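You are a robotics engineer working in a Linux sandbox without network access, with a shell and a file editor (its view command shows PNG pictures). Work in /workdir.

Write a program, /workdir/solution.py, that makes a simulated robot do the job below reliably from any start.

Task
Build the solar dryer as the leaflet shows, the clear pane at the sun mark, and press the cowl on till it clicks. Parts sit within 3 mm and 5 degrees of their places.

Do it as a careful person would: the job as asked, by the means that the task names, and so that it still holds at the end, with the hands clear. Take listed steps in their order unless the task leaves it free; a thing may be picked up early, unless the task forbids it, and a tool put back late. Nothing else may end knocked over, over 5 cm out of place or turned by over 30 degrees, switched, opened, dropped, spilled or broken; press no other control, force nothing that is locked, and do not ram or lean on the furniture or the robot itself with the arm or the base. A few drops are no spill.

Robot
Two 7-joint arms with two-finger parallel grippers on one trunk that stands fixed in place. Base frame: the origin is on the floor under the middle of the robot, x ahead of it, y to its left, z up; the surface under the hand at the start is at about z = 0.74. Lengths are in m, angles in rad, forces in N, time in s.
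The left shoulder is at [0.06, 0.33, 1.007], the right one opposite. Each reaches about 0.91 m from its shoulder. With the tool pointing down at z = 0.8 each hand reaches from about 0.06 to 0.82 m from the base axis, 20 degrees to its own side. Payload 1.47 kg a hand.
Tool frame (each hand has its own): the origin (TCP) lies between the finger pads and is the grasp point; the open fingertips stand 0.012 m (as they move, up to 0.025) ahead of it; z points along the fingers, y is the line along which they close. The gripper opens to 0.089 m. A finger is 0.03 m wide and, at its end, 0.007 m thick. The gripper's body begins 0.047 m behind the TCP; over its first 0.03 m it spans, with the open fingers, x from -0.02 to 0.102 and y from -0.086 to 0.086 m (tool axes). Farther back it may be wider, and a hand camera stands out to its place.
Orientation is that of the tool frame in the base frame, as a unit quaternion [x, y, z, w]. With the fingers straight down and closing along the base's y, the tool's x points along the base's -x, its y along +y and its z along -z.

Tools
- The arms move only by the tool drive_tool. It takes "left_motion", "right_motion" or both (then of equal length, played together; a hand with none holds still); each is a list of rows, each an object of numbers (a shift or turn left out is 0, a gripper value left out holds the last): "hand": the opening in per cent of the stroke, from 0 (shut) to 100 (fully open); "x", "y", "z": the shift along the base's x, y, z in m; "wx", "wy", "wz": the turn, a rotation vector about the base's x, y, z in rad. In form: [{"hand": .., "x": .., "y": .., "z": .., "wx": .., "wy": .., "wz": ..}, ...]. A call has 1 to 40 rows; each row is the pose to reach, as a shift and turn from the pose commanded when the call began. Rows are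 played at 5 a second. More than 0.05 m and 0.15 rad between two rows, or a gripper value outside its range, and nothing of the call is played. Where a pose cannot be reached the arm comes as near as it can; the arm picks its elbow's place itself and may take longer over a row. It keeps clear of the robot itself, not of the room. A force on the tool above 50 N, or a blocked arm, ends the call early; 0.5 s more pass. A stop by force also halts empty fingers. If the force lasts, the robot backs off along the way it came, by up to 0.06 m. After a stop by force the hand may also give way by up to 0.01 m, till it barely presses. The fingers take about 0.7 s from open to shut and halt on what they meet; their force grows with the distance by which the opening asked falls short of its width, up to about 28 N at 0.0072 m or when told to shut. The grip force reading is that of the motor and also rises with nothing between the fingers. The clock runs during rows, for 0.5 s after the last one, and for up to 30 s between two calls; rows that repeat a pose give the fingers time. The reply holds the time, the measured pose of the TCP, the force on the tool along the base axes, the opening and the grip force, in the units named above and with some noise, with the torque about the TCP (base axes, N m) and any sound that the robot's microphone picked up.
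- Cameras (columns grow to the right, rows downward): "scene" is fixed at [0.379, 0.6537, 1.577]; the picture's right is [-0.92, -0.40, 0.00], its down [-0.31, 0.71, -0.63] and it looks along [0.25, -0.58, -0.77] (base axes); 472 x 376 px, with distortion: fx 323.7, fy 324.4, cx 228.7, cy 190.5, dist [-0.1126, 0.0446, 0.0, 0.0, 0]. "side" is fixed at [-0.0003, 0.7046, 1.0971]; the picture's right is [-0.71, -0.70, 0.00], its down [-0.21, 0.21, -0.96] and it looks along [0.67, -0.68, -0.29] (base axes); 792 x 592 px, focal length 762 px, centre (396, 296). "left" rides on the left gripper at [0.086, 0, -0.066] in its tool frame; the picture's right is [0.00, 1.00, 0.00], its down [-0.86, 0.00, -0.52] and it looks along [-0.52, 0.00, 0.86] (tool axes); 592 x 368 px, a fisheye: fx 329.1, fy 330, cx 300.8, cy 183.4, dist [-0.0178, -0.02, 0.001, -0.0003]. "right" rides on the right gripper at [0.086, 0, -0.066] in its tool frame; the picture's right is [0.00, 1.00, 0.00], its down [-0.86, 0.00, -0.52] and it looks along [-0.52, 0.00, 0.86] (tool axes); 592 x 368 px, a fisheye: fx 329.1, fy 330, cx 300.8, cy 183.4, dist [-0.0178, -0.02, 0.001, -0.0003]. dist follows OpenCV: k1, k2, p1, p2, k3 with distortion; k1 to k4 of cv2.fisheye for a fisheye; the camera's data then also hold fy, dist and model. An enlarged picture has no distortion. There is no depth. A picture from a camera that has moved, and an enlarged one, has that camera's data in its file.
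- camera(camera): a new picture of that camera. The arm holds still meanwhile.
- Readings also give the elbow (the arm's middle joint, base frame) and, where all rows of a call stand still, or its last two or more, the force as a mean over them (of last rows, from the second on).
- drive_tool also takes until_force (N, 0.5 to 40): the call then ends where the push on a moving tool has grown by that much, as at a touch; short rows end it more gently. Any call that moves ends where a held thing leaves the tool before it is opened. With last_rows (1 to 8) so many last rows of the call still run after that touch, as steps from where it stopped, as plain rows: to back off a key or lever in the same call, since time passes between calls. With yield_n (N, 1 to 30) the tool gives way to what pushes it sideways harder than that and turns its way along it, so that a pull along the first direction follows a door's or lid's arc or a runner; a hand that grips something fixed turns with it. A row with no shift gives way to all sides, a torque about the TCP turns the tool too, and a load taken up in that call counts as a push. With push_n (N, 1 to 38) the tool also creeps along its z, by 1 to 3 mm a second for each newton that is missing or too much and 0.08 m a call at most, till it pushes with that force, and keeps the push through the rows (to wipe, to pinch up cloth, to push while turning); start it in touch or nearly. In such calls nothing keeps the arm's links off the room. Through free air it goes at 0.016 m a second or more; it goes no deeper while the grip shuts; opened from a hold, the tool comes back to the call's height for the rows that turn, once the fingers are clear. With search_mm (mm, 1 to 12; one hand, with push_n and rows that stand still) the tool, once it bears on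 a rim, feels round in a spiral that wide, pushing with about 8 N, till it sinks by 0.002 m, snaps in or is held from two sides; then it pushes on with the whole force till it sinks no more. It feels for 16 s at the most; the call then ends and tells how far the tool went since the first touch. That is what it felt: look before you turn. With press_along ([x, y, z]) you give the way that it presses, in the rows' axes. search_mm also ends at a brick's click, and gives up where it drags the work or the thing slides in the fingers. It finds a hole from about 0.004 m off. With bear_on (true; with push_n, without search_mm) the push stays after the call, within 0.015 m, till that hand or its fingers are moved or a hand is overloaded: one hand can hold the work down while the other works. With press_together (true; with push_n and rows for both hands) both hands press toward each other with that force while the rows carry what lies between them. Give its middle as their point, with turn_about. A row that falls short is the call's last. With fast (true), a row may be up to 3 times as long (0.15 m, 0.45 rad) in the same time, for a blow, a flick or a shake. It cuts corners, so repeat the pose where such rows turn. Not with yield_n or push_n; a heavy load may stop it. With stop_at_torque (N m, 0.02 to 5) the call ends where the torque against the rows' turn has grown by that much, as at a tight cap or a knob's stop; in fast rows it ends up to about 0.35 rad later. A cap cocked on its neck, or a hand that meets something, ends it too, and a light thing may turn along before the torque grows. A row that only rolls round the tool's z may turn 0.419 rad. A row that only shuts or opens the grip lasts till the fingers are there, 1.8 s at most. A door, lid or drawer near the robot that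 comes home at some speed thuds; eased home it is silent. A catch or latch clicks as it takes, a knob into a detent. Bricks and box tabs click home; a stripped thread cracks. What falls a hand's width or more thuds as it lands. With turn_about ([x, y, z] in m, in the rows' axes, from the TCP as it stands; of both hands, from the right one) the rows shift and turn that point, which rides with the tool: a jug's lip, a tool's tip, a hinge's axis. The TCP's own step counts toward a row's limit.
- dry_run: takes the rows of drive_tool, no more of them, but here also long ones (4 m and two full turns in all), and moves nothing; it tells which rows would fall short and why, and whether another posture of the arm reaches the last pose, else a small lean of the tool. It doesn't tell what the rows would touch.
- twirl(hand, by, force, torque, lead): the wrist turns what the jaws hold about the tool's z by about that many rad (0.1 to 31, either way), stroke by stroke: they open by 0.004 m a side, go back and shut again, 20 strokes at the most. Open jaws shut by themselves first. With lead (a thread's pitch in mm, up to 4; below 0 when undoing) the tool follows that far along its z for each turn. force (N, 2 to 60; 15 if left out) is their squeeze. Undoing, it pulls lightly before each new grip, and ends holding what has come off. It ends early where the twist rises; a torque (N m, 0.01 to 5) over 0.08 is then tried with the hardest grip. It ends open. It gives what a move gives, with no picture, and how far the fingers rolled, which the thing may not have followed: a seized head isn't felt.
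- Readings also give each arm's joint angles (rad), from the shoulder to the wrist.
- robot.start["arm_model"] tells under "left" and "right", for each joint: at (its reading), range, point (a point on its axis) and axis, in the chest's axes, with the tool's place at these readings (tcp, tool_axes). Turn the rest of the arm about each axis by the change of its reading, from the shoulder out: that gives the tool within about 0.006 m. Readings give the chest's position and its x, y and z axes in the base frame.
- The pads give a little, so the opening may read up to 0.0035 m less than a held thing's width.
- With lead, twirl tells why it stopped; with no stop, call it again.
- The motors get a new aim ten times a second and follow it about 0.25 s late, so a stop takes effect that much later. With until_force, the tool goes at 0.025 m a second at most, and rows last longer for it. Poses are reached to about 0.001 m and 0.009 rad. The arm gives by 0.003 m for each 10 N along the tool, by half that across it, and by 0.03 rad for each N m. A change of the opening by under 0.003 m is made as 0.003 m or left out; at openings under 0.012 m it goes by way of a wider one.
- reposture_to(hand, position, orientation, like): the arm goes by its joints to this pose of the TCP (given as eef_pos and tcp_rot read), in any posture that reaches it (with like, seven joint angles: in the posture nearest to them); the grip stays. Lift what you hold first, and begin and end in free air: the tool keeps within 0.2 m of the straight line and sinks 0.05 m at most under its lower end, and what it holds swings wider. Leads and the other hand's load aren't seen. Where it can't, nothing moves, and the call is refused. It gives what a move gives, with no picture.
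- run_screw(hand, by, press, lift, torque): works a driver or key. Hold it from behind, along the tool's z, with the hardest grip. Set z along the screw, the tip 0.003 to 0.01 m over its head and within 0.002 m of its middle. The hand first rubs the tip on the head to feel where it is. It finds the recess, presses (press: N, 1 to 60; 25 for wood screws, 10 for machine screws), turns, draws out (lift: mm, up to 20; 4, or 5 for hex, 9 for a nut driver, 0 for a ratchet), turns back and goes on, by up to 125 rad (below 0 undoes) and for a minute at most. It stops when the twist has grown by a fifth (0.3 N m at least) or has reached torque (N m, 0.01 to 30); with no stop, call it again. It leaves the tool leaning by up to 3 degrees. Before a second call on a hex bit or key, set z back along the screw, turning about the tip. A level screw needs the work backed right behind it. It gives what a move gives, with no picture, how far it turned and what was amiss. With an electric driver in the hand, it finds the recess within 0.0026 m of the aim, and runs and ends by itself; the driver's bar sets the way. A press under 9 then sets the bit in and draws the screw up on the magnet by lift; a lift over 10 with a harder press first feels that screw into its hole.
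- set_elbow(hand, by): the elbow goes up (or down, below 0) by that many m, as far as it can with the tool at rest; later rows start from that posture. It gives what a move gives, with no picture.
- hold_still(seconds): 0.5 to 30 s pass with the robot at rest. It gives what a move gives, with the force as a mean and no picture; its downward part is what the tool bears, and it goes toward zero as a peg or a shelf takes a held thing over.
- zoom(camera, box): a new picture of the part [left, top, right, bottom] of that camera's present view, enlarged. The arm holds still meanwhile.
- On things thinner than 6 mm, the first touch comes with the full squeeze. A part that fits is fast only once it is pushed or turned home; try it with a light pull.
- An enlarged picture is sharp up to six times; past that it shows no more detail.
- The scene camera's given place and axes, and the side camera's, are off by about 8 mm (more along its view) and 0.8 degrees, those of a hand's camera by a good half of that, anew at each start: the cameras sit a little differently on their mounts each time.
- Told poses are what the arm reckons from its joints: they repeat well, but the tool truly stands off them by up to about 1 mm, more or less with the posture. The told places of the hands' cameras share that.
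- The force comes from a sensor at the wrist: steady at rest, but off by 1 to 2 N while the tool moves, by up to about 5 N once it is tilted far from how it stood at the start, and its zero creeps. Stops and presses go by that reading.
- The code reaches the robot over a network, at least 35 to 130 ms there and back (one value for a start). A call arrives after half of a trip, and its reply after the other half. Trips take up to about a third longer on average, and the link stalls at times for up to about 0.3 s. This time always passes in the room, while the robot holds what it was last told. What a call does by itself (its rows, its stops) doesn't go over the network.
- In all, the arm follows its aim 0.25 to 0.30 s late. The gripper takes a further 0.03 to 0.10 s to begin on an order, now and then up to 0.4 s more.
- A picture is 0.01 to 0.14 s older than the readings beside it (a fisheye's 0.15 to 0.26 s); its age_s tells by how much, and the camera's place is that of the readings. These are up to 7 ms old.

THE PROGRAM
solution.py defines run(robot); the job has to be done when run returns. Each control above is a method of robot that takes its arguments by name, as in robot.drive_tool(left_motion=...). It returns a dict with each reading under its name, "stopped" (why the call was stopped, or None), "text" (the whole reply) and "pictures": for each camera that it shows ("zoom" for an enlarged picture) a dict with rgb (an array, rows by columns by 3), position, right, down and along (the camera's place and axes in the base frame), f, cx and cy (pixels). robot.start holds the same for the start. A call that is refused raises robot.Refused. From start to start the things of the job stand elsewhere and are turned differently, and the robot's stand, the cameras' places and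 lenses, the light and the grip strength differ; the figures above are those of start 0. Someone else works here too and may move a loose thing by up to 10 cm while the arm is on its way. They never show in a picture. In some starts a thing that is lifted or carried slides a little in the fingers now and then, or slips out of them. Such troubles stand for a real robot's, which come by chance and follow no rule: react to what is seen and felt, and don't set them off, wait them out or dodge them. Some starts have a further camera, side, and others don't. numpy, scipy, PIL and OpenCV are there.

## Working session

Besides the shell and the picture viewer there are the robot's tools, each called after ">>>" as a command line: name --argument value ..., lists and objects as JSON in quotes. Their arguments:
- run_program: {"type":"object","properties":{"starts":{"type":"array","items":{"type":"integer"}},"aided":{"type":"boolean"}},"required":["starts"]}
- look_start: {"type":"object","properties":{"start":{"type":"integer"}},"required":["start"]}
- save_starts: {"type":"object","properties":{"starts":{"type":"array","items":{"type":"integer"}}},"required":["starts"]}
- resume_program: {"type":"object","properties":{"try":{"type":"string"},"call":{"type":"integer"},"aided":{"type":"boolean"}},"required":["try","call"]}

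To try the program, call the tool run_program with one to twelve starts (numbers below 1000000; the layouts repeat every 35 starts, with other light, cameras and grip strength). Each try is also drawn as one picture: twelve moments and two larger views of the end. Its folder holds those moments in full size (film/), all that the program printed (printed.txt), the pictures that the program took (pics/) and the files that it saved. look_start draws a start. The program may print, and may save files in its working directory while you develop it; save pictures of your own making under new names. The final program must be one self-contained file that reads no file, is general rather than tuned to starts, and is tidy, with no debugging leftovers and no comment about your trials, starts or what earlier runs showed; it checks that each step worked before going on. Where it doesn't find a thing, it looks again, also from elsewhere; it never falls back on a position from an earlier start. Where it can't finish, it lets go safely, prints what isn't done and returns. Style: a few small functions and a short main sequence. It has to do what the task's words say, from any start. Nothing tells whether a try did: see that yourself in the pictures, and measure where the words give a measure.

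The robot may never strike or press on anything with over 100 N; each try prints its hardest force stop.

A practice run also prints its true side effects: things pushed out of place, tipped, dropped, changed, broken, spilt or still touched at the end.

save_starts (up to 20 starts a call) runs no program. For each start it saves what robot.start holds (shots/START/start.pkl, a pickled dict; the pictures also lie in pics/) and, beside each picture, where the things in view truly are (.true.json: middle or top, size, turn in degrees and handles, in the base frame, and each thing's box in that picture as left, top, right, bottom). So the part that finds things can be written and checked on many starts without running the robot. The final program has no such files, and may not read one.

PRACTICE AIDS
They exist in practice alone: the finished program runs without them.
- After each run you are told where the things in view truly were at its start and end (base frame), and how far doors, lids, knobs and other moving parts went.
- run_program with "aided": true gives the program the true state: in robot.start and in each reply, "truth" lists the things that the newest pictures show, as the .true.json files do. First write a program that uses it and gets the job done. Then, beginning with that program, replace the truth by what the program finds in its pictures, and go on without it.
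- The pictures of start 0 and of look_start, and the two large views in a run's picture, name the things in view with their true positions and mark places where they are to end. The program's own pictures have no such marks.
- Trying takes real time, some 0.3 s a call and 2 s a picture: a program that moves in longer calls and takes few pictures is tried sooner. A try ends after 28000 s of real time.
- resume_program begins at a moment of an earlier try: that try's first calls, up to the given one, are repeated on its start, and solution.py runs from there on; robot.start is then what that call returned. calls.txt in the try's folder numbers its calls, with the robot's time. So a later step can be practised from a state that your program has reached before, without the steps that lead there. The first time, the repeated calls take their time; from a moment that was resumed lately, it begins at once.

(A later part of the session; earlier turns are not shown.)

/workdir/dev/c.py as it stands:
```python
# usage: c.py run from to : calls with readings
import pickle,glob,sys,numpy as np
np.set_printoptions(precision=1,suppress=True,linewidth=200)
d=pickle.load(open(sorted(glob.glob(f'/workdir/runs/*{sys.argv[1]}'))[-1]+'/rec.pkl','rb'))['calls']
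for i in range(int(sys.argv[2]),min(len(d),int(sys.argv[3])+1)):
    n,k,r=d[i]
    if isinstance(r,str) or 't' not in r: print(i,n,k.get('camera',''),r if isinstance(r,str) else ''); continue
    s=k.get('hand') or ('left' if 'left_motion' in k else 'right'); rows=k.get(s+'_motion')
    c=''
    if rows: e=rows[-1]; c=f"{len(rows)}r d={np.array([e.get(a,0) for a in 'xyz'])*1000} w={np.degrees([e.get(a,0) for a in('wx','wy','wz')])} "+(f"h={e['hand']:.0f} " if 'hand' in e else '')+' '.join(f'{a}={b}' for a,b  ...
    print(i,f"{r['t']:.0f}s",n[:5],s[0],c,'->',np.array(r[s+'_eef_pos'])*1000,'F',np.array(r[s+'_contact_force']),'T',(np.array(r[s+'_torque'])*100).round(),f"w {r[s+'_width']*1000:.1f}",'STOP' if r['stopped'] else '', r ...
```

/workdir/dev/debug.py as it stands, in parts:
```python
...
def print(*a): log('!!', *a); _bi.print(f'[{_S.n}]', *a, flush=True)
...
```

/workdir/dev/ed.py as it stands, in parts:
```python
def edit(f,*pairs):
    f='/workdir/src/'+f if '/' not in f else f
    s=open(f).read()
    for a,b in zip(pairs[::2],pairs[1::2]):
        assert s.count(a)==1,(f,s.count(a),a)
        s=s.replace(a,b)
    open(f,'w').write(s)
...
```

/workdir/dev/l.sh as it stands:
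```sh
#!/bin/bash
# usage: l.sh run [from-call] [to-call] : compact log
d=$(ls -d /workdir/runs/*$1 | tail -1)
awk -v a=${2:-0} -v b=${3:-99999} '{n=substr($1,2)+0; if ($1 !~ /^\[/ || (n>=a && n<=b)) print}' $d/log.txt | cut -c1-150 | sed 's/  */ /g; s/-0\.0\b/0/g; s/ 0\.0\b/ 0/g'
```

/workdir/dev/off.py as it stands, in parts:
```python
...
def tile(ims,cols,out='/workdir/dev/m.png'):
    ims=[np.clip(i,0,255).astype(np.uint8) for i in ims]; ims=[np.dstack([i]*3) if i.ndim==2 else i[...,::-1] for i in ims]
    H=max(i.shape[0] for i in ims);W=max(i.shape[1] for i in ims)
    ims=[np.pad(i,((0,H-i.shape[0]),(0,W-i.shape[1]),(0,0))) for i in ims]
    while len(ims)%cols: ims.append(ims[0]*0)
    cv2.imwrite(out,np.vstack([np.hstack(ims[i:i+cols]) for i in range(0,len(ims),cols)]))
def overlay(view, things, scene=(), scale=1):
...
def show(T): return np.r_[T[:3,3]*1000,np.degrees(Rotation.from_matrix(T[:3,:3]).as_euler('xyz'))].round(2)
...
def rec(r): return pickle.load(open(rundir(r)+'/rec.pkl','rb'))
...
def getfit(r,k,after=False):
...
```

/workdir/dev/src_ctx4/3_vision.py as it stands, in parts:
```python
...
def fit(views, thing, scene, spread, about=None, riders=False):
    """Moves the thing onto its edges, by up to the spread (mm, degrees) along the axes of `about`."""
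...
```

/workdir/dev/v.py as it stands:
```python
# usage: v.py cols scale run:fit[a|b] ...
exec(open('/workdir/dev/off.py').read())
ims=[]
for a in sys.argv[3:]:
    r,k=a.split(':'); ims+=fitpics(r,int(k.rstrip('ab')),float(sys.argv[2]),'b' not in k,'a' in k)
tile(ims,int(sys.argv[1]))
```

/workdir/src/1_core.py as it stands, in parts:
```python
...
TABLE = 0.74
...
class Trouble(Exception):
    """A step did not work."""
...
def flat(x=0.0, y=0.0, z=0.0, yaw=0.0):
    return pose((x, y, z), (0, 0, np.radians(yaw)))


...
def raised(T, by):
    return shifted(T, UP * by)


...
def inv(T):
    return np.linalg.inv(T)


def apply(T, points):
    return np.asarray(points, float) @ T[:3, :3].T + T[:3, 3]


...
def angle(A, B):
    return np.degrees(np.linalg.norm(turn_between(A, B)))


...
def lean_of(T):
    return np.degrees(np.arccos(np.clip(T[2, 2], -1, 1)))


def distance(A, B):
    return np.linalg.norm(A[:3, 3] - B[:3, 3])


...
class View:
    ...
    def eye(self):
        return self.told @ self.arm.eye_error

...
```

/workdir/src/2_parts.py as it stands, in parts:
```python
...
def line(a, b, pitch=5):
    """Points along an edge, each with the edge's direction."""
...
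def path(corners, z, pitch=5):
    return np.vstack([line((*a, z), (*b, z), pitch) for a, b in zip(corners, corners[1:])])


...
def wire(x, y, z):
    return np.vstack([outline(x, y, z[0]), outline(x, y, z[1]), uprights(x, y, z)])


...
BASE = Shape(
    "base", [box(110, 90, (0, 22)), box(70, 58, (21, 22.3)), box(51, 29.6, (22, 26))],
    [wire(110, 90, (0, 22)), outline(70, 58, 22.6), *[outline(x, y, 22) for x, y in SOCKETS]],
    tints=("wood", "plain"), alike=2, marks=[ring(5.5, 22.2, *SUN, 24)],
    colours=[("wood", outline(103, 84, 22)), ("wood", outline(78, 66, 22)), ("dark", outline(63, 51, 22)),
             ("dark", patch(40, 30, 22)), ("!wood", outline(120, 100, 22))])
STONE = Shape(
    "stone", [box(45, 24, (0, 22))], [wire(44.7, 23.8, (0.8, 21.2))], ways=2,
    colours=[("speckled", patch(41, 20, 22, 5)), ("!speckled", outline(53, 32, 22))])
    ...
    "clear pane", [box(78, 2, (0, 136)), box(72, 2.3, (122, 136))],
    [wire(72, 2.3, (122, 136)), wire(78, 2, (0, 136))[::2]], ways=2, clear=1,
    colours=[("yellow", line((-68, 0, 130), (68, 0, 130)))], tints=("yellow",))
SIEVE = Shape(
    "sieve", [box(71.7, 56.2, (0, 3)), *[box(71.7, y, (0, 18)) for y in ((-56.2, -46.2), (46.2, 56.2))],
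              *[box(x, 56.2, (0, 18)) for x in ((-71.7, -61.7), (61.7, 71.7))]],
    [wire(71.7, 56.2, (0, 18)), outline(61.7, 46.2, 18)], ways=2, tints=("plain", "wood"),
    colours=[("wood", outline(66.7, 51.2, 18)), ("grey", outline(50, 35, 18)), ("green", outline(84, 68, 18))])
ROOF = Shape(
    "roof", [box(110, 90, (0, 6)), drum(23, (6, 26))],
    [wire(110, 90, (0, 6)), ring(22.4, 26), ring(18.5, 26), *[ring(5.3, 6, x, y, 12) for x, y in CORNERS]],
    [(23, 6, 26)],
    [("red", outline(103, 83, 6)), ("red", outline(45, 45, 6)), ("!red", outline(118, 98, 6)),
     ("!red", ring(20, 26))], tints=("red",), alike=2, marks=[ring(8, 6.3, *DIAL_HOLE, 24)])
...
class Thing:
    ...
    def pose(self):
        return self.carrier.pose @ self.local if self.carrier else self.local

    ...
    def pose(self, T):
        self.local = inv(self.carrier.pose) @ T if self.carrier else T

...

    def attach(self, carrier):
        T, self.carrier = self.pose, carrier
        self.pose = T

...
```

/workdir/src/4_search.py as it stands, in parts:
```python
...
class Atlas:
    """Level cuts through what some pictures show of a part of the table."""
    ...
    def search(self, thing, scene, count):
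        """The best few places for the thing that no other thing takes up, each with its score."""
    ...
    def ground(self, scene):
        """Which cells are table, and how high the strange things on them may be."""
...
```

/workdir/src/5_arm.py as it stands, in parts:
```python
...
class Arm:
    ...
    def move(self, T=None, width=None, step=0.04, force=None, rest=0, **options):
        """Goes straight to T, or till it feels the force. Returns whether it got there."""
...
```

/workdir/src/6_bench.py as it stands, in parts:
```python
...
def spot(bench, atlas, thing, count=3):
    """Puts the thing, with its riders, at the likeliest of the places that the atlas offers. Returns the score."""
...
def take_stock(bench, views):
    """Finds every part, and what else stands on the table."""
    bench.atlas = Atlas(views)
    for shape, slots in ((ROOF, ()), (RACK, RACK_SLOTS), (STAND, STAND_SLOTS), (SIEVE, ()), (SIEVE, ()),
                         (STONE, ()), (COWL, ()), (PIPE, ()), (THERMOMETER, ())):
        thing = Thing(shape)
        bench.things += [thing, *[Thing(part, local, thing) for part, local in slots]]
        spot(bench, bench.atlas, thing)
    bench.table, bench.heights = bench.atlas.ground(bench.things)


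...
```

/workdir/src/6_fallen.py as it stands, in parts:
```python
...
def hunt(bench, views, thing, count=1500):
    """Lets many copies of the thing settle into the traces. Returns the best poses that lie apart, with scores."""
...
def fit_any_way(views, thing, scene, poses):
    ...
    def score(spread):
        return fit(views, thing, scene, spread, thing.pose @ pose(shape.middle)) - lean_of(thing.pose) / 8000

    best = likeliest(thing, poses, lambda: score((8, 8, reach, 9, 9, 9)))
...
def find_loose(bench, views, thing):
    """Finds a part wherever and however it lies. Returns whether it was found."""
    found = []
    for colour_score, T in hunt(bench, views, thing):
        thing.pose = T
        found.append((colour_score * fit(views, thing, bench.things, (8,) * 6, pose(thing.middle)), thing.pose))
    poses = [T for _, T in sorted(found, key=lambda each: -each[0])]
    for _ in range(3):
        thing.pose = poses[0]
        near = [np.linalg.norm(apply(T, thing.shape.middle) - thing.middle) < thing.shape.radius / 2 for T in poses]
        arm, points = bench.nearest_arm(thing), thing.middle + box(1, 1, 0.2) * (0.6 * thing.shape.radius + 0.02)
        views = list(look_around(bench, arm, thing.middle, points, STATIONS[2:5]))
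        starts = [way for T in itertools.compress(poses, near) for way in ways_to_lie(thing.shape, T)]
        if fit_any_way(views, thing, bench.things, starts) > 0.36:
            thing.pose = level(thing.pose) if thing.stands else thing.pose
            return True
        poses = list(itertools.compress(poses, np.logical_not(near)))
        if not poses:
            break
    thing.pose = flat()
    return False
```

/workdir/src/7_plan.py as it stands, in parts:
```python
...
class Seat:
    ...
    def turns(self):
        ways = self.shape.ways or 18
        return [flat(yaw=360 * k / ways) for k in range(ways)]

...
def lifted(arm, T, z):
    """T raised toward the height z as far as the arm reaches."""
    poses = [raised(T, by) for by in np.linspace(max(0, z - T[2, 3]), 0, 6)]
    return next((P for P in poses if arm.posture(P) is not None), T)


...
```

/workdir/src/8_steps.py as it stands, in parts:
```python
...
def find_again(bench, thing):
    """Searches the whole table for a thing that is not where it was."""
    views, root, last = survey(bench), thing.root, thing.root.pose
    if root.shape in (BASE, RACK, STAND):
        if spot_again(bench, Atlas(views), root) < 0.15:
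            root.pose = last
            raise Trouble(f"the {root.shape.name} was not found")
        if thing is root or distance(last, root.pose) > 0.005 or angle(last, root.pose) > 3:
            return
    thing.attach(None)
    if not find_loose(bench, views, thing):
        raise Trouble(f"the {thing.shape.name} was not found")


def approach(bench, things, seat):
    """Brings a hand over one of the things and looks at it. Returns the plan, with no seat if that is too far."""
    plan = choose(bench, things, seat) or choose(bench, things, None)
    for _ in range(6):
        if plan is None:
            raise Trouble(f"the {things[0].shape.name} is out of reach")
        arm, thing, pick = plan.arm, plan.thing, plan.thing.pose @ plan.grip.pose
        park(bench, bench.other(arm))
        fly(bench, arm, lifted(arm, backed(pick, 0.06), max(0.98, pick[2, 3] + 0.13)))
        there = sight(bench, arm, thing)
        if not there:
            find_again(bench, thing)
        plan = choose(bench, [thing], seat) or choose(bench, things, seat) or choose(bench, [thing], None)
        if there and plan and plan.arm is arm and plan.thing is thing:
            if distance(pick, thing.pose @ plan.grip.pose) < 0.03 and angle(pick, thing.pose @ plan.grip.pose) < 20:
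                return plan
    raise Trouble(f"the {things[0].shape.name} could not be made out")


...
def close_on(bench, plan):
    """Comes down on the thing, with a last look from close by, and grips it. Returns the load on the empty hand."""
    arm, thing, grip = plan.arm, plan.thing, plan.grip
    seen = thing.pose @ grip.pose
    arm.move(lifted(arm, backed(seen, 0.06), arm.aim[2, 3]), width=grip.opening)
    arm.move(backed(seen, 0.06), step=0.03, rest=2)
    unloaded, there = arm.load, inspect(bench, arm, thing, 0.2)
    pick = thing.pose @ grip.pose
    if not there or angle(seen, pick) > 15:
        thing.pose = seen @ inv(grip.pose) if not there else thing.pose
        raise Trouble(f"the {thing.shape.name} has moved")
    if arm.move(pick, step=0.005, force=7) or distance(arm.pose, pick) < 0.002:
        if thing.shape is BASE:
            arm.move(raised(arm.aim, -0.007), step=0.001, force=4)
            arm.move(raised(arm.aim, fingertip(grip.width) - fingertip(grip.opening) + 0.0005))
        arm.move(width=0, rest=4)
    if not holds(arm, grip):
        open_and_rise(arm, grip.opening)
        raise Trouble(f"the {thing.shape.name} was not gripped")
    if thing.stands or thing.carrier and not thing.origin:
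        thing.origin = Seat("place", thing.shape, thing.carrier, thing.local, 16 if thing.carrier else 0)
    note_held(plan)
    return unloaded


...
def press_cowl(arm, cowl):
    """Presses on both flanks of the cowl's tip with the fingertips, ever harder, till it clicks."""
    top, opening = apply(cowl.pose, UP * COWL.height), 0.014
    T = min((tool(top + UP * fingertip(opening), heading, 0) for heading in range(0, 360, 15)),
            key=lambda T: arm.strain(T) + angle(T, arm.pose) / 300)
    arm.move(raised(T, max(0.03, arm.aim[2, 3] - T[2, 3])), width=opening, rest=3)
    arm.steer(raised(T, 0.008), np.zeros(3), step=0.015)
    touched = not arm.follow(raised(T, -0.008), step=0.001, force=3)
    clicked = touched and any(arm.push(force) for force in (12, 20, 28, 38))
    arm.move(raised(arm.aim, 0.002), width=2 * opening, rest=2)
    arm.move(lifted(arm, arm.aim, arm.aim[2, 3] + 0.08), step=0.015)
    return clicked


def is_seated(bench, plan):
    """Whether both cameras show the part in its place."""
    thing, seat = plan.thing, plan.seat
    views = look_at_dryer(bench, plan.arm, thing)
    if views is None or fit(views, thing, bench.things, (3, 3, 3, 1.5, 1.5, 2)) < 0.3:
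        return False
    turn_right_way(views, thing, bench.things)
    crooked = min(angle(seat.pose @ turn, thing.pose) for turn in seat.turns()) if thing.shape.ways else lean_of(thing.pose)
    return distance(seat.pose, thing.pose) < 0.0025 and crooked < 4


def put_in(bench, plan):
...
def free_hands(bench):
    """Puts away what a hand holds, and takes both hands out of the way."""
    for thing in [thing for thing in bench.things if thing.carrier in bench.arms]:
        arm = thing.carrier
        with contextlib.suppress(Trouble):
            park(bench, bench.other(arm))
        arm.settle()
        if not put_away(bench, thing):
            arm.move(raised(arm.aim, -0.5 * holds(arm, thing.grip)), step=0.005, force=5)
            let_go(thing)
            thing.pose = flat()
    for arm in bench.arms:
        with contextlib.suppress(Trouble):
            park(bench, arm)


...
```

```bash
cd /workdir; dev/l.sh 019_start11 548 562; echo; dev/l.sh 019_start2 305 356
```

```text
[551 980s] TEXT heard: snap
[553 984s] stopped: stopped in row 4 (right hand): the held thing left the tool; the commanded pose is now the measured one
[553 984s] PRESS True
[554 988s] MOUNT thermometer
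[554 988s] plan thermometer None
[554 988s] plan None None
[554 988s] !! Trying again: the thermometer is out of reach.
[559 997s] fit#327 base + r 0.57 d= 0 0.1 0 0 0 0.1
[559 997s] fit#328 base + r 0.57 d= 0 0 0 0 0 0
[559 997s] MOUNT thermometer
[559 997s] plan thermometer None
[559 997s] plan None None
[559 997s] !! Trying again: the thermometer is out of reach.
[562 1005s] fit#329 base + r 0.58 d= -0.1 0.1 0 0 0 0
[562 1005s] fit#330 base + r 0.59 d= 0 0 0 0 0 0
[562 1005s] MOUNT thermometer
[562 1005s] plan thermometer None
[562 1005s] plan None None
[562 1005s] !! Trying again: the thermometer is out of reach.

[309 544s] fit#204 base + lr 0.50 d= -0.1 0.1 0 0 0 0
[309 544s] fit#205 base + l 0.73 d= 0 -0.1 -0.4 0 0 0
[309 544s] fit#206 base + r 0.66 d= -0.3 -0.7 -0.7 0 0 0.1
[309 544s] fit#207 black panel lr 0.57 d= 0 0 -0.8 -0.1 0 -0.1
[309 544s] SEATED black panel True 0.9 1.2 0.3 0.1 -0.1 0.1
[310 549s] MOUNT lower sieve
[310 549s] plan upper sieve left cost 0.22 pick [ 363. -316. 775.] hd -76 tilt 18 put [455. -77. 884.] hd -100
[310 549s] plan upper sieve right cost 0.24 pick [393. 145. 773.] hd 104 tilt 10 put [456. -71. 883.] hd 80
[310 549s] plan lower sieve right cost 1.20 pick [396. 131. 773.] hd 104 tilt 10 put [454. -86. 839.] hd 80
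[314 562s] spot sieve 0.89 444.4 147.3 740.0 0 0 104.5 moved 1
[315 562s] fit#210 sieve + r 0.83 d= -0.2 -0.2 0 0 0 0
[315 562s] plan lower sieve right cost 1.05 pick [396. 131. 773.] hd 105 tilt 10 put [454. -86. 839.] hd 80
[318 569s] fit#211 sieve + r 0.90 d= 0 0.2 0 0 0 -0.1
[320 574s] took, width 0.0099
[321 576s] way z 0.998 0.998 n 10
[322 578s] stopped: stopped in row 5 (right hand): the held thing left the tool; the commanded pose is now the measured one
[322 578s] !! Trying again: the sieve slipped out.
[331 591s] fit#212 base + r 0.70 d= 0.1 0.4 0 0 0 0.1
[331 591s] fit#213 base + r 0.71 d= 0 0 0 0 0 0
[346 613s] hunt sieve [86, 87, 88, 89, 90, 91] 0.49 [447. 139. 746.] 0.43 [463. 159. 747.] 0.41 [423. 152. 743.] 0.40 [458. 121. 773.]
[346 613s] fit#214 sieve lllrrr 0.72 d= -0.4 8.2 -5.5 3.2 1.2 -2.2
[346 613s] fit#215 sieve lllrrr 0.27 d= -4.7 3.4 4.6 -4.6 1.2 5.8
[346 613s] fit#216 sieve lllrrr 0.45 d= 4.7 5.2 0.7 -1.0 0.3 -2.4
[346 613s] fit#217 sieve lllrrr 0.29 d= -2.8 -2.6 -6.2 -4.8 6.4 -9.8
[346 613s] fit#218 sieve lllrrr 0.48 d= 0.2 -8.8 -6.1 1.4 -6.1 6.0
[352 628s] fit#219.. best sieve 0.77 d= -0.6 0.9 0 0 -0.3 -0.1
[352 628s] fit#224.. best sieve 0.79 d= -0.2 0 17.1 179.8 0.4 180.0
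[352 628s] FOUND sieve True [446. 146. 747.] lean 179 yaw -76 truth [445. 146. 749.] tilt 0 yaw -76.0
[352 628s] MOUNT lower sieve
[352 628s] plan lower sieve None
[352 628s] plan None None
[352 628s] !! Trying again: the sieve is out of reach.
[355 637s] fit#228 base + r 0.71 d= -0.1 0.1 0 0 0 0
[355 637s] fit#229 base + r 0.71 d= 0 0 0 0 0 0
[355 637s] MOUNT lower sieve
[355 637s] plan lower sieve None
[355 637s] plan None None
[355 637s] !! Trying again: the sieve is out of reach.
```

```bash
cd /workdir; python dev/c.py 019_start6 541 548 t | cut -c1-260 | grep -v '^left\|^right\|^chest\|^t:'; python dev/c.py 019_start2 318 324; python dev/c.py 019_start6 150 158;  python dev/c.py 019_start11 548 554
```

```text
541 zoom right 
542 968s drive r 13r d=[ -0.3   1.  -60. ] w=[ 0.  -0.   0.1] until_force=7 -> [ 709.3 -299.2  775.7] F [ 0.5  0.1 -0.3] T [-2.  5. -1.] w 65.5  t: 968.4
543 970s drive r 5r d=[0. 0. 0.] w=[0. 0. 0.] h=0  -> [ 709.3 -299.1  775.6] F [ 0.6 -0.1  0.4] T [10. 22. -3.] w 44.4  t: 970.4
544 972s drive r 5r d=[-0. -0. 20.] w=[0. 0. 0.]  -> [ 708.8 -298.8  795.7] F [ 0.5 -0.1 -2.1] T [ 1.  5. -1.] w 44.4  t: 972.0
545 975s drive r 7r d=[  0.   0. 205.] w=[0. 0. 0.]  -> [ 708.8 -299.5  905.9] F [ 0.6  0.  -0.7] T [-3.  7. -2.] w 0.0 STOP t: 975.1
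stopped in row 4 (right hand): the held thing left the tool; the commanded pose is now the measured one
546 976s hold_ r  -> [ 708.8 -299.5  905.9] F [ 1.  -0.1  0. ] T [ 2. 12. -3.] w 0.0  t: 976.1
547 977s drive r 1r d=[0. 0. 0.] w=[0. 0. 0.] until_force=5 -> [ 708.8 -299.5  905.9] F [ 0.8 -0.2  0.2] T [ 5. 10. -2.] w 0.0  t: 977.4
548 979s drive r 3r d=[0. 0. 0.] w=[0. 0. 0.] h=65  -> [ 708.8 -299.5  905.9] F [ 0.8 -0.3  0.1] T [ 6.  9. -2.] w 58.1  t: 978.9
318 zoom right 
319 572s drive r 13r d=[ -0.2   0.  -60. ] w=[ 0.   0.  -0.1] until_force=7 -> [395.2 131.  773.5] F [0.5 0.9 1. ] T [-14.   6.   1.] w 27.5  
320 574s drive r 5r d=[0. 0. 0.] w=[0. 0. 0.] h=0  -> [395.4 131.2 773.7] F [-0.1  0.5  1.6] T [-20.  -1.  -2.] w 9.9  
321 576s drive r 5r d=[ 0.  0. 20.] w=[0. 0. 0.]  -> [395.1 131.2 793.7] F [0.2 0.5 0.3] T [-9.  4.  0.] w 9.9  
322 578s drive r 7r d=[  0.   0. 205.] w=[0. 0. 0.]  -> [394.9 130.8 932.9] F [0.5 0.4 1. ] T [-9.  7.  1.] w 0.0 STOP 
323 579s hold_ r  -> [395.  130.9 933.2] F [0.2 0.8 1.2] T [-13.   2.   0.] w 0.0  
324 580s drive r 1r d=[0. 0. 0.] w=[0. 0. 0.] until_force=5 -> [395.  130.9 933.1] F [0.3 0.7 1. ] T [-12.   3.   0.] w 0.0  
150 259s drive l 11r d=[ 0.  0. 21.] w=[0. 0. 0.]  -> [652.9 355.6 911.3] F [-0.2  0.3 -0.7] T [-6. -4.  0.] w 24.0  
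151 262s drive l 7r d=[  0.   0. 180.] w=[0. 0. 0.]  -> [ 652.   355.5 1090.3] F [-0.2 -0.1 -0.7] T [ 0. -5.  1.] w 24.0  
152 265s drive l 10r d=[ -42.5 -291.5  -40.8] w=[-0.   0.   0.7]  -> [ 609.5   64.5 1050.5] F [-0.3  0.  -0.6] T [ 0. -5.  3.] w 24.0  
153 267s drive l 7r d=[ -28.3 -194.3  -27.2] w=[-0.   0.   0.4]  -> [ 581.2 -129.5 1023.3] F [-0.4  0.1 -0.2] T [-2. -7.  1.] w 24.0  
154 269s drive l 3r d=[  0.   0. -52.] w=[-0. -0.  0.]  -> [ 582.2 -130.1  970.2] F [-0.4  0.3 -0.2] T [-6. -6.  1.] w 24.0  
155 270s drive l 11r d=[  0.   0. -50.] w=[0. 0. 0.] until_force=6 -> [ 582.  -130.   955.2] F [-0.2 -0.2  0. ] T [ 1. -3.  2.] w 0.0 STOP 
156 271s hold_ r  -> [ 350.  -519.9 1149.7] F [ 0.9 -0.2 -0.2] T [ 2. 11.  2.] w 88.8  
157 272s drive l 1r d=[0. 0. 0.] w=[0. 0. 0.] until_force=5 -> [ 582.1 -129.9  955.2] F [-0.5  0.   0.2] T [-2. -6.  1.] w 0.0  
158 274s drive l 3r d=[0. 0. 0.] w=[0. 0. 0.] h=40  -> [ 582.1 -129.9  955.2] F [-0.4  0.   0. ] T [-1. -5.  1.] w 36.0  
548 972s drive r 17r d=[ -0.2   0.2 -16.3] w=[0. 0. 0.] until_force=3 -> [ 505.1  -90.  1033.1] F [ 0.2 -0.6  1.4] T [7. 6. 0.] w 13.9 STOP 
549 975s drive r 10r d=[0. 0. 0.] w=[0. 0. 0.] push_n=12 yield_n=2 -> [ 505.7  -89.1 1032.9] F [-1.1 -1.6 12.6] T [7. 8. 0.] w 14.3  
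550 977s drive r 10r d=[0. 0. 0.] w=[0. 0. 0.] push_n=20 yield_n=2 -> [ 505.6  -89.  1031.8] F [-1.1 -0.7 18.9] T [ 6. 13.  1.] w 15.2  
551 980s drive r 10r d=[0. 0. 0.] w=[0. 0. 0.] push_n=28 yield_n=2 -> [ 505.2  -89.7 1032. ] F [-1.1 -1.9 28.9] T [ 4. 15.  3.] w 12.7  
552 982s drive r 3r d=[0. 0. 2.] w=[0. 0. 0.] h=31  -> [ 504.8  -90.1 1027.5] F [ 0.2 -0.2 21.1] T [8. 1. 0.] w 30.1  
553 984s drive r 6r d=[ 0.  0. 80.] w=[0. 0. 0.]  -> [ 501.5  -91.7 1057.1] F [ 0.4 -0.4  0.8] T [7. 6. 0.] w 28.5 STOP 
554 988s repos l  -> [ 350.3  520.4 1150.4] F [-0.3 -1.3 -1.2] T [ 19. -10.   9.] w 88.7  
```

```bash
cd /workdir; dev/l.sh 019_start11 0 46 | head -30; python dev/v.py 2 1 019_start6:337 019_start6:339 019_start6:341 019_start6:329
```

```text
[15 23s] spot base 0.39 627.2 -106.1 740.0 0 0 82.8 moved 976
[28 46s] calibrate left True 3.4 0.9 -1.7 0.3 -0.4 0.2 | base 627.3 -102.9 740.0 0 0 -97.2
[41 64s] calibrate right True -0.9 0 -7.3 0.4 -0.2 0.7 | base 628.2 -103.9 740.0 0 0 -97.3
[41 64s] spot roof 0.46 638.4 -386.0 740.0 0 0 87.6 moved 1051
[41 64s] spot rack 0.44 610.1 147.5 740.0 0 0 -7.2 moved 970
[41 64s] spot stand 0.41 595.5 314.1 740.0 0 0 -179.4 moved 1000
[41 64s] spot sieve 0.61 424.2 0.6 740.0 0 0 165.7 moved 853
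[41 64s] spot sieve 0.57 414.6 -179.0 740.0 0 0 107.9 moved 867
[41 64s] spot stone 0.36 430.8 407.8 740.0 0 0 122.1 moved 948
[41 64s] spot cowl 0.54 459.3 -555.2 740.0 0 0 0 moved 1033
[41 64s] spot pipe 0.62 744.8 -567.8 740.0 0 0 0 moved 1194
[41 64s] spot thermometer 0.14 763.9 -133.0 740.0 0 0 1.5 moved 1072
[41 64s] site 505.0 -90.0 740.0 0 0 -90.0 ['sieve', 'sieve']
[41 64s] plan table right cost 0.32 pick [448. 47. 773.] hd -14 tilt 10 put [378. 189. 773.] hd 76
[41 64s] plan table right cost 0.32 pick [448. 47. 773.] hd -14 tilt 10 put [378. 189. 773.] hd 76
[43 88s] spot sieve 0.73 424.4 1.8 740.0 0 0 165.2 moved 1
[44 88s] fit#56 sieve + r 0.63 d= 0.6 0 0 0 0 0.2
[44 88s] plan table right cost 0.17 pick [448. 48. 773.] hd -15 tilt 10 put [378. 189. 773.] hd 76
```

View /workdir/dev/m.png

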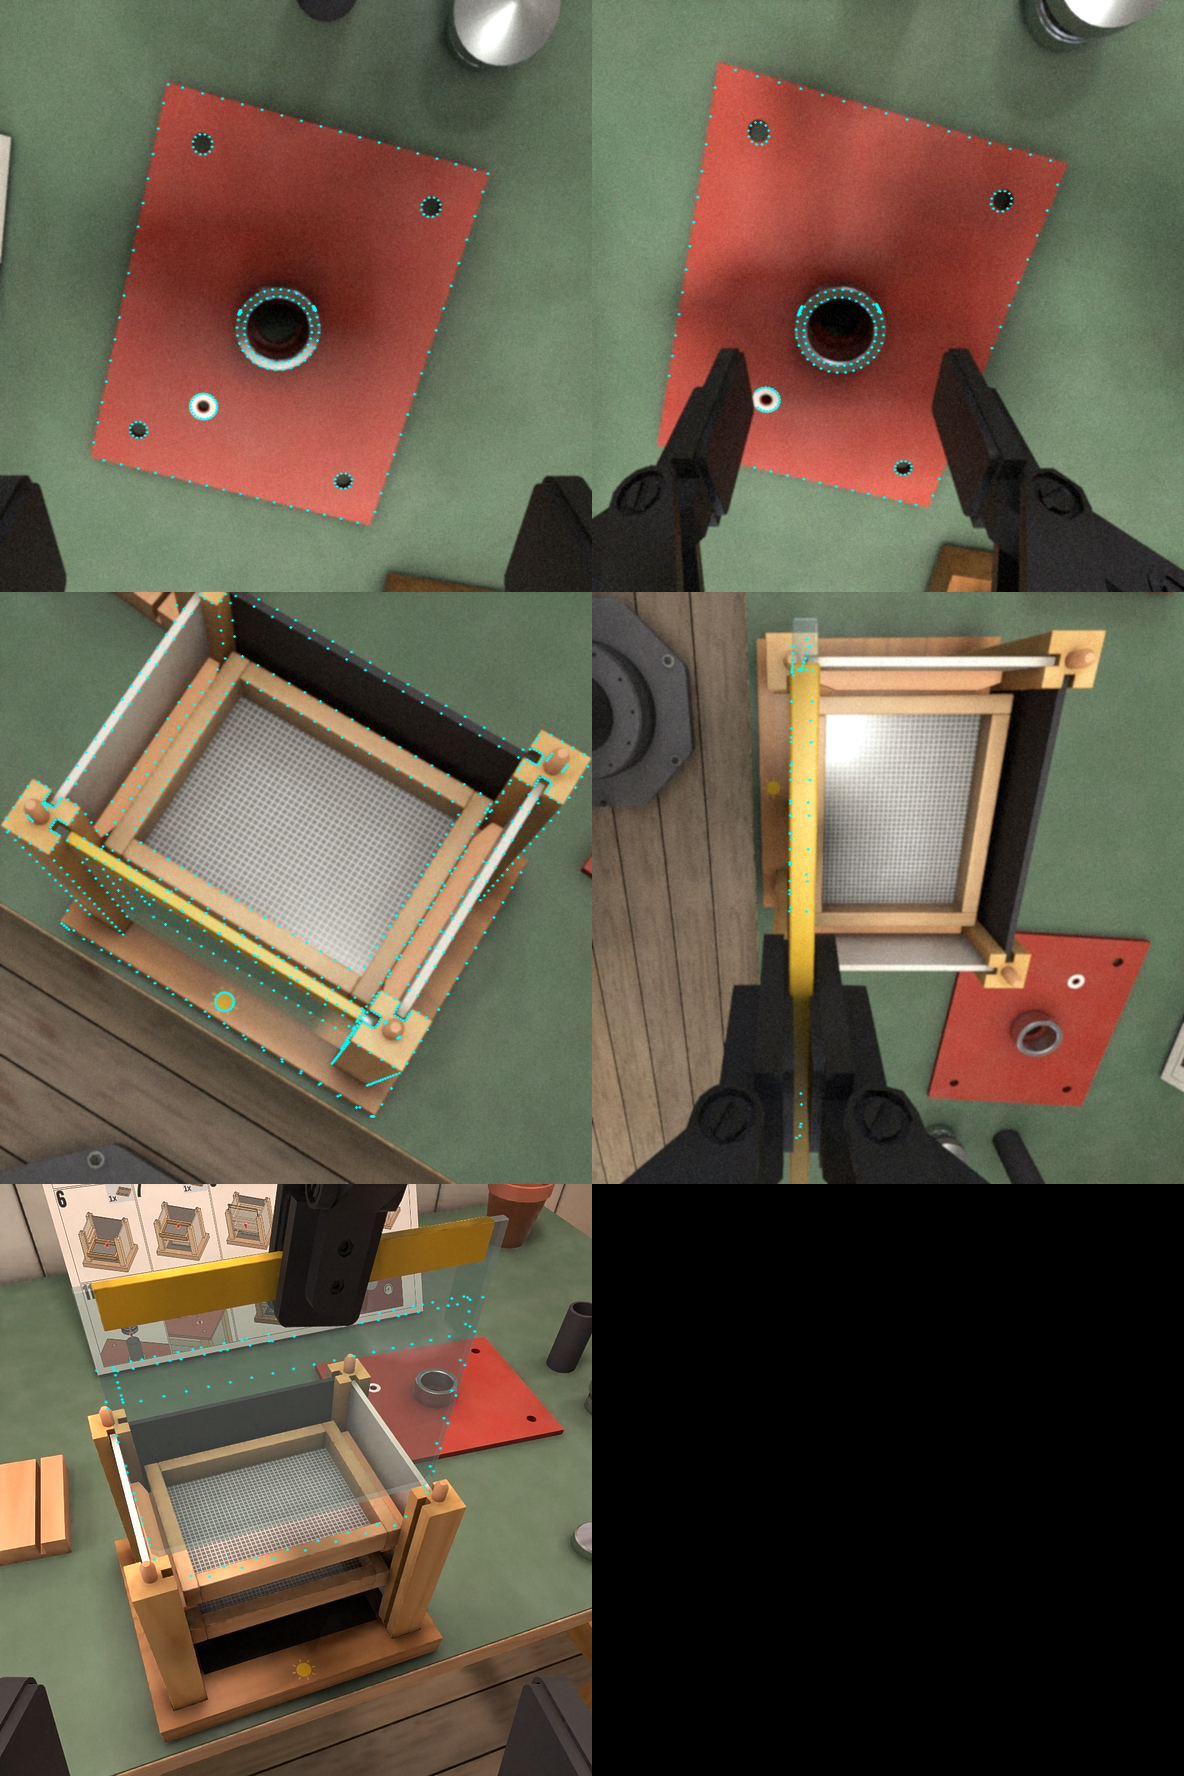

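```bash
cd /workdir; python - <<'E'
exec(open('/workdir/dev/off.py').read())
r='019_start6'
for k in range(307,311):
    f=getfit(r,k); print(k,f.score,show(inv(getfit(r,307).thing.pose)@f.result))
f=getfit(r,307); ims=[overlay(v,[f.thing],f.scene) for v in f.views]
f=getfit(r,307,True); ims+=[overlay(v,[f.thing],f.scene) for v in f.views]
tile(ims,2)
E
```

```text
307 0.4903353651366852 [-0.86  0.34  0.5   0.09 -0.17  0.15]
308 0.5289565078808419 [ 3.44  0.7   0.4   0.15 -0.3  -0.12]
309 0.3330003935828042 [ -0.43  -0.57 -15.68  -0.18  -0.34  -0.07]
310 0.3486327686571978 [  1.12  -0.6  -15.68  -0.15  -0.12   0.1 ]
```

View /workdir/dev/m.png

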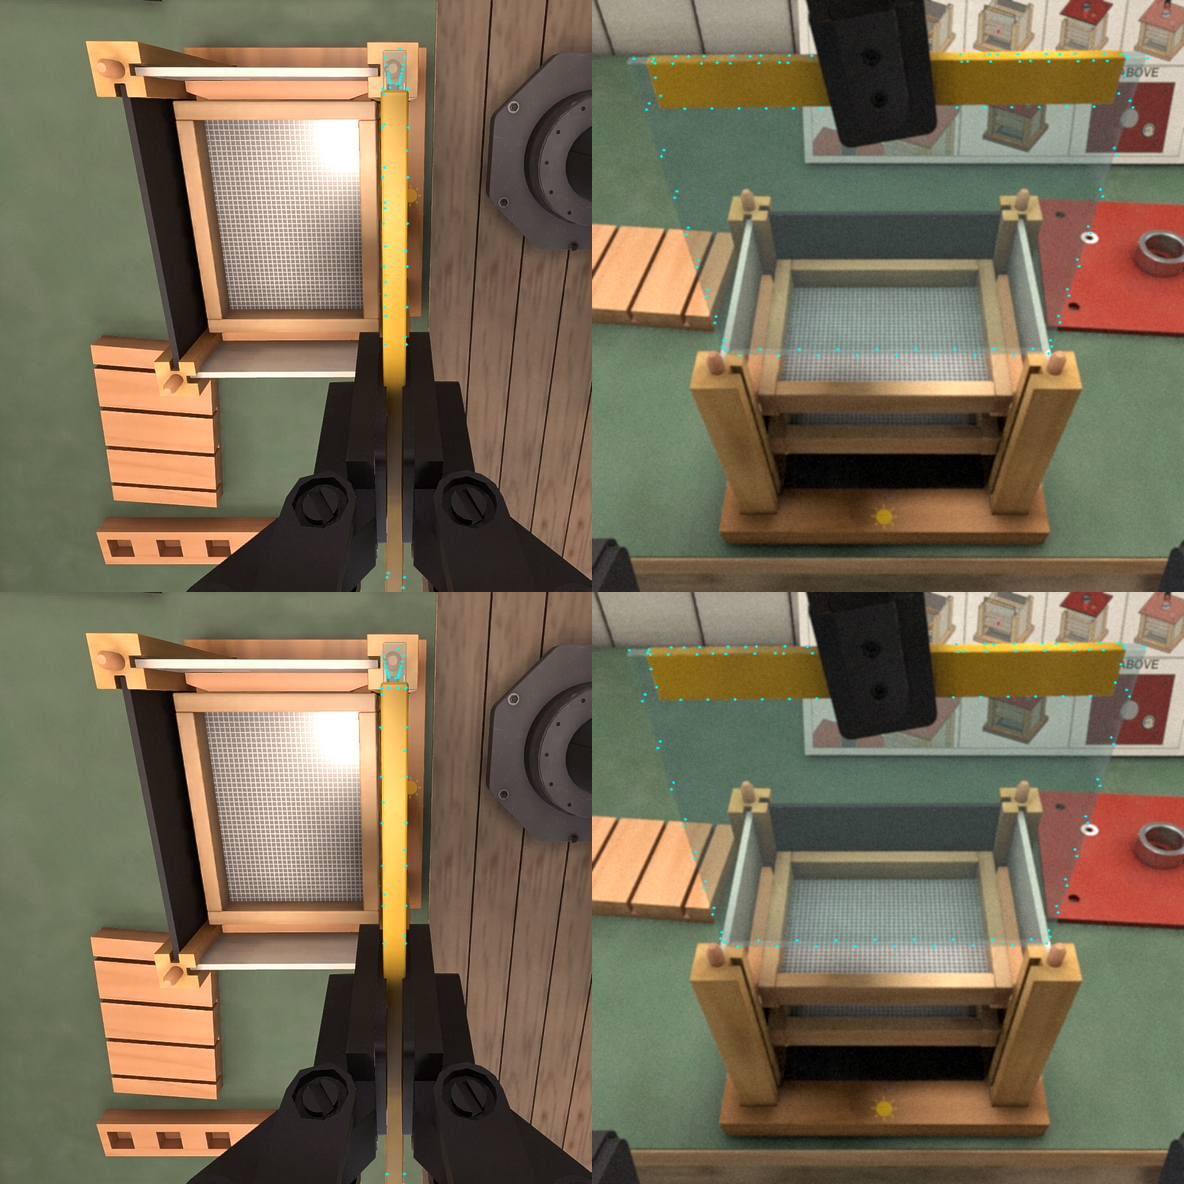

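```bash
cd /workdir; python - <<'E'
import sys; sys.path.insert(0,'dev'); from ed import *
edit('2_parts.py','''    [wire(72, 2.3, (122, 136)), wire(78, 2, (0, 136))[::2]], ways=2, clear=1,
''','''    [wire(72, 2.3, (122, 136)), wire(78, 2, (0, 136))[::2],
     *[line((x, y, 122), (x, y, 136), 1.2) for x in (-72, 72) for y in (-2.3, 2.3)],
     *[line((x, -2.3, 136), (x, 2.3, 136), 0.6) for x in (-72, 72)]], ways=2, clear=1,
''')
E
python - <<'E'
exec(open('/workdir/dev/off.py').read())
for r in ['019_start6','019_start11','019_start3','018_start9','018_start12','016_start10']:
    F=rec(r)['fits']
    for k,f in enumerate(F):
        if f['scene'][f['thing']][0]=='clear pane' and not f['riders'] and (len(f['views'])==1 or F[k-1]['scene'][F[k-1]['thing']][0]!='clear pane' or F[k-2]['scene'][F[k-2]['thing']][0]!='clear pane'):
            g=getfit(r,k); a=g.thing.pose.copy(); s=fit(g.views,g.thing,g.scene,g.spread,g.about)
            print(r,k,len(g.views),f'{g.score:.2f}',show(inv(a)@g.result)[:3],f'{s:.2f}',show(inv(a)@g.thing.pose)[:3])
E
```

```text
019_start6 299 1 0.75 [-0.93 -0.04  0.02] 0.79 [-0.94  0.01  0.02]
019_start6 301 1 0.73 [-0.24  0.08  0.05] 0.77 [-0.39  0.14  0.1 ]
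019_start6 307 2 0.49 [-0.86  0.34  0.5 ] 0.54 [-0.96  0.47  0.55]
019_start6 308 2 0.53 [3.5  0.68 8.4 ] 0.38 [1.57 0.14 7.53]
019_start6 314 2 0.69 [ 0.06  0.2  -2.28] 0.60 [-2.25  0.32 -2.24]
019_start6 318 1 0.63 [ 0.   -0.14  0.01] 0.61 [ 0.   -0.17  0.01]
019_start6 320 1 0.66 [-0.   -0.25  0.01] 0.61 [-0.   -0.25  0.01]
019_start6 326 2 0.58 [-3.39 -0.37  1.13] 0.61 [-2.57 -0.27  1.33]
019_start6 327 2 0.44 [-3.54  0.65 -4.54] 0.42 [-3.46 -0.31 -4.55]
019_start6 333 2 0.62 [ 0.14 -0.26 -0.22] 0.67 [ 0.72 -0.3  -0.23]
019_start11 261 1 0.55 [-0.67 -1.02  0.01] 0.64 [-1.07 -1.06  0.14]
019_start11 263 1 0.57 [-0.06  0.02  0.01] 0.69 [-0.56 -0.13  0.18]
019_start11 269 2 0.55 [-0.04  0.87  0.16] 0.49 [-0.55  0.6   0.29]
019_start11 270 2 0.54 [-0.02  0.83  8.14] 0.49 [-0.55  0.6   8.28]
019_start11 276 2 0.66 [ 0.36 -0.   -0.31] 0.60 [ 0.36 -0.45 -0.33]
019_start3 253 1 0.51 [-0.4  -0.04  0.03] 0.59 [-0.57  0.13  0.1 ]
019_start3 255 1 0.56 [-0.08  0.02  0.05] 0.59 [-0.22  0.33  0.1 ]
019_start3 261 2 0.41 [ 0.43 -0.08  0.35] 0.35 [ 0.23 -0.24  0.25]
019_start3 262 2 0.43 [ 0.36 -0.3   8.2 ] 0.35 [ 0.3  -0.26  8.22]
019_start3 268 2 0.58 [ 0.02 -0.35 -0.22] 0.54 [-0.15 -0.43 -0.08]
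018_start9 273 1 0.73 [-0.29 -0.34  0.03] 0.75 [-0.36 -0.32  0.05]
018_start9 275 1 0.76 [-0.8   0.64  0.04] 0.80 [-1.07  0.65  0.14]
018_start9 281 2 0.57 [0.19 0.39 0.19] 0.55 [0.14 0.32 0.17]
018_start9 282 2 0.57 [0.29 0.29 8.15] 0.55 [0.23 0.26 8.14]
018_start9 288 2 0.79 [ 0.12 -0.61  0.1 ] 0.71 [ 0.21 -0.57  0.07]
018_start12 303 1 0.72 [-0.3  -1.06  0.02] 0.77 [-0.34 -1.05  0.03]
018_start12 305 1 0.72 [ 0.14 -0.76  0.02] 0.78 [-0.29 -0.7   0.17]
018_start12 311 2 0.49 [ 1.25 -0.45  0.01] 0.48 [ 1.4  -0.45 -0.05]
018_start12 312 2 0.49 [ 1.31 -0.46  7.97] 0.48 [ 1.41 -0.46  7.92]
018_start12 318 2 0.75 [-0.03 -0.44 -0.48] 0.76 [-0.06 -0.44 -0.48]
016_start10 260 1 0.75 [-0.75 -0.34  0.02] 0.80 [-0.76 -0.29  0.03]
016_start10 262 1 0.71 [-0.12  0.13  0.04] 0.76 [-0.34  0.11  0.14]
016_start10 268 2 0.64 [0.2  0.09 0.22] 0.71 [0.04 0.13 0.24]
016_start10 269 2 0.64 [0.19 0.01 8.19] 0.71 [-0.01  0.08  8.22]
016_start10 275 2 0.81 [ 0.01 -0.3  -0.33] 0.75 [ 0.01 -0.25 -0.32]
```

```bash
cd /workdir; for d in runs/01[6-9]_*; do [ -f $d/log.txt ] && echo -n "$d " && grep -m9 -E 'spot (roof|rack|stand|sieve|stone|cowl|pipe|thermometer)' $d/log.txt | awk '{printf "%s %s ", substr($4,1,5),$5} END {print $6,$7}'; done
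```

```text
runs/016_start0 roof 0.34 rack 0.37 stand 0.37 sieve 0.66 sieve 0.61 stone 0.36 cowl 0.47 pipe 0.60 therm 0.34 757.2 -523.3
runs/016_start10 roof 0.52 rack 0.42 stand 0.38 sieve 0.67 sieve 0.56 stone 0.38 cowl 0.47 pipe 0.54 therm 0.38 459.8 -515.7
runs/016_start4 roof 0.45 rack 0.38 stand 0.36 sieve 0.71 sieve 0.68 stone 0.46 cowl 0.44 pipe 0.67 therm 0.43 653.9 -415.7
runs/016_start5 roof 0.27 rack 0.39 stand 0.38 sieve 0.70 sieve 0.59 stone 0.39 cowl 0.48 pipe 0.53 therm 0.36 510.7 -544.0
runs/018_start12 roof 0.41 rack 0.43 stand 0.38 sieve 0.67 sieve 0.55 stone 0.44 cowl 0.40 pipe 0.60 therm 0.37 507.1 -457.6
runs/018_start2 roof 0.34 rack 0.39 stand 0.47 sieve 0.65 sieve 0.59 stone 0.34 cowl 0.39 pipe 0.38 therm 0.31 878.9 -460.5
runs/018_start3 roof 0.24 rack 0.32 stand 0.29 sieve 0.62 sieve 0.54 stone 0.39 cowl 0.43 pipe 0.48 therm 0.32 578.6 -387.6
runs/018_start5 roof 0.27 rack 0.40 stand 0.39 sieve 0.71 sieve 0.63 stone 0.38 cowl 0.46 pipe 0.50 therm 0.35 510.7 -544.4
runs/018_start6 roof 0.38 rack 0.36 stand 0.39 sieve 0.68 sieve 0.67 stone 0.39 cowl 0.47 pipe 0.41 therm 0.16 477.3 -338.5
runs/018_start7 roof 0.47 rack 0.46 stand 0.42 sieve 0.64 sieve 0.58 stone 0.39 cowl 0.44 pipe 0.52 therm 0.40 399.5 -527.1
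runs/018_start8 roof 0.44 rack 0.41 stand 0.40 sieve 0.67 sieve 0.63 stone 0.45 cowl 0.55 pipe 0.58 therm 0.39 519.8 -220.3
runs/018_start9 roof 0.37 rack 0.41 stand 0.49 sieve 0.62 sieve 0.61 stone 0.32 cowl 0.56 pipe 0.60 therm 0.38 538.5 -399.3
runs/019_start11 roof 0.46 rack 0.44 stand 0.41 sieve 0.61 sieve 0.57 stone 0.36 cowl 0.54 pipe 0.62 therm 0.14 763.9 -133.0
runs/019_start2 roof 0.35 rack 0.39 stand 0.46 sieve 0.64 sieve 0.56 stone 0.29 cowl 0.38 pipe 0.35 therm 0.31 879.0 -460.8
runs/019_start3 roof 0.24 rack 0.31 stand 0.29 sieve 0.60 sieve 0.56 stone 0.40 cowl 0.43 pipe 0.49 therm 0.31 578.4 -387.4
runs/019_start6 roof 0.37 rack 0.36 stand 0.38 sieve 0.70 sieve 0.66 stone 0.41 cowl 0.47 pipe 0.39 therm 0.17 477.1 -340.3
```

```bash
cd /workdir; python - <<'E'
import sys; sys.path.insert(0,'dev'); from ed import *
edit('6_bench.py','''        spot(bench, bench.atlas, thing)
    bench.table, bench.heights = bench.atlas.ground(bench.things)
''','''        if spot(bench, bench.atlas, thing) < 0.22 and not slots:
            thing.forget()
    bench.table, bench.heights = bench.atlas.ground(bench.things)
    if any([find_loose(bench, views, thing) for thing in bench.things if thing.lost]):
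        bench.table, bench.heights = bench.atlas.ground(bench.things)
''')
edit('2_parts.py','''    def attach(self, carrier):
''','''    def forget(self):
        self.carrier, self.local = None, np.eye(4)

    def attach(self, carrier):
''')
edit('6_fallen.py','''        return fit(views, thing, scene, spread, thing.pose @ pose(shape.middle)) - lean_of(thing.pose) / 8000
''','''        fitted = fit(views, thing, scene, spread, thing.pose @ pose(shape.middle))
        sunk = max(0, TABLE - 0.003 - apply(thing.pose, shape.points)[:, 2].min())
        return fitted - 20 * sunk - lean_of(thing.pose) / (2000 if shape in (STONE, SIEVE, ROOF) else 8000)
''','''    for colour_score, T in hunt(bench, views, thing):
''','''    for colour_score, T in hunt(bench, views, thing) + Atlas(views).search(thing, bench.things, 1):
''','''    thing.pose = flat()
    return False''','''    thing.forget()
    return False''',
'''starts) > 0.36:''','''starts) > 0.33:''')
edit('8_steps.py','''        raise Trouble(f"the {thing.shape.name} was not found")


def approach''','''        raise Trouble(f"the {thing.shape.name} was not found")
    if thing.origin and distance(thing.origin.pose, thing.pose) < 0.008:
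        thing.attach(thing.origin.carrier)


def doubt(thing, what):
    """The trouble to raise when a part may not lie as was thought. A loose one is then searched for anew."""
    if not thing.carrier and thing.shape is not BASE:
        thing.forget()
    return Trouble(f"the {thing.shape.name} {what}")


def approach''',
'''raise Trouble(f"the {things[0].shape.name} is out of reach")''','''raise doubt(things[0], "is out of reach")''',
'''raise Trouble(f"the {things[0].shape.name} could not be made out")''','''raise doubt(things[0], "could not be made out")''',
'''raise Trouble(f"the {thing.shape.name} was not gripped")''','''raise doubt(thing, "was not gripped")''',
'''            thing.pose = flat()
''','''            thing.forget()
''',
'''    arm.move(raised(arm.aim, 0.002), width=2 * opening, rest=2)
    arm.move(lifted(arm, arm.aim, arm.aim[2, 3] + 0.08), step=0.015)
''','''    arm.move(raised(arm.aim, 0.012), width=2 * opening, rest=2)
    arm.move(lifted(arm, arm.aim, arm.aim[2, 3] + 0.07), step=0.015)
''',
'''    crooked = min(angle(seat.pose @ turn, thing.pose) for turn in seat.turns()) if thing.shape.ways else lean_of(thing.pose)
    return distance(seat.pose, thing.pose) < 0.0025 and crooked < 4
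''','''    crooked = min(angle(seat.pose @ turn, thing.pose) for turn in seat.turns())
    off = (thing.pose - seat.pose)[:3, 3] * ([0.6, 0.6, 1] if seat.depth else 1)
    return np.linalg.norm(off) < 0.0025 and (crooked if thing.shape.ways else lean_of(thing.pose)) < 4
''')
E
dev/build.sh
```

```text
2029 solution.py
```

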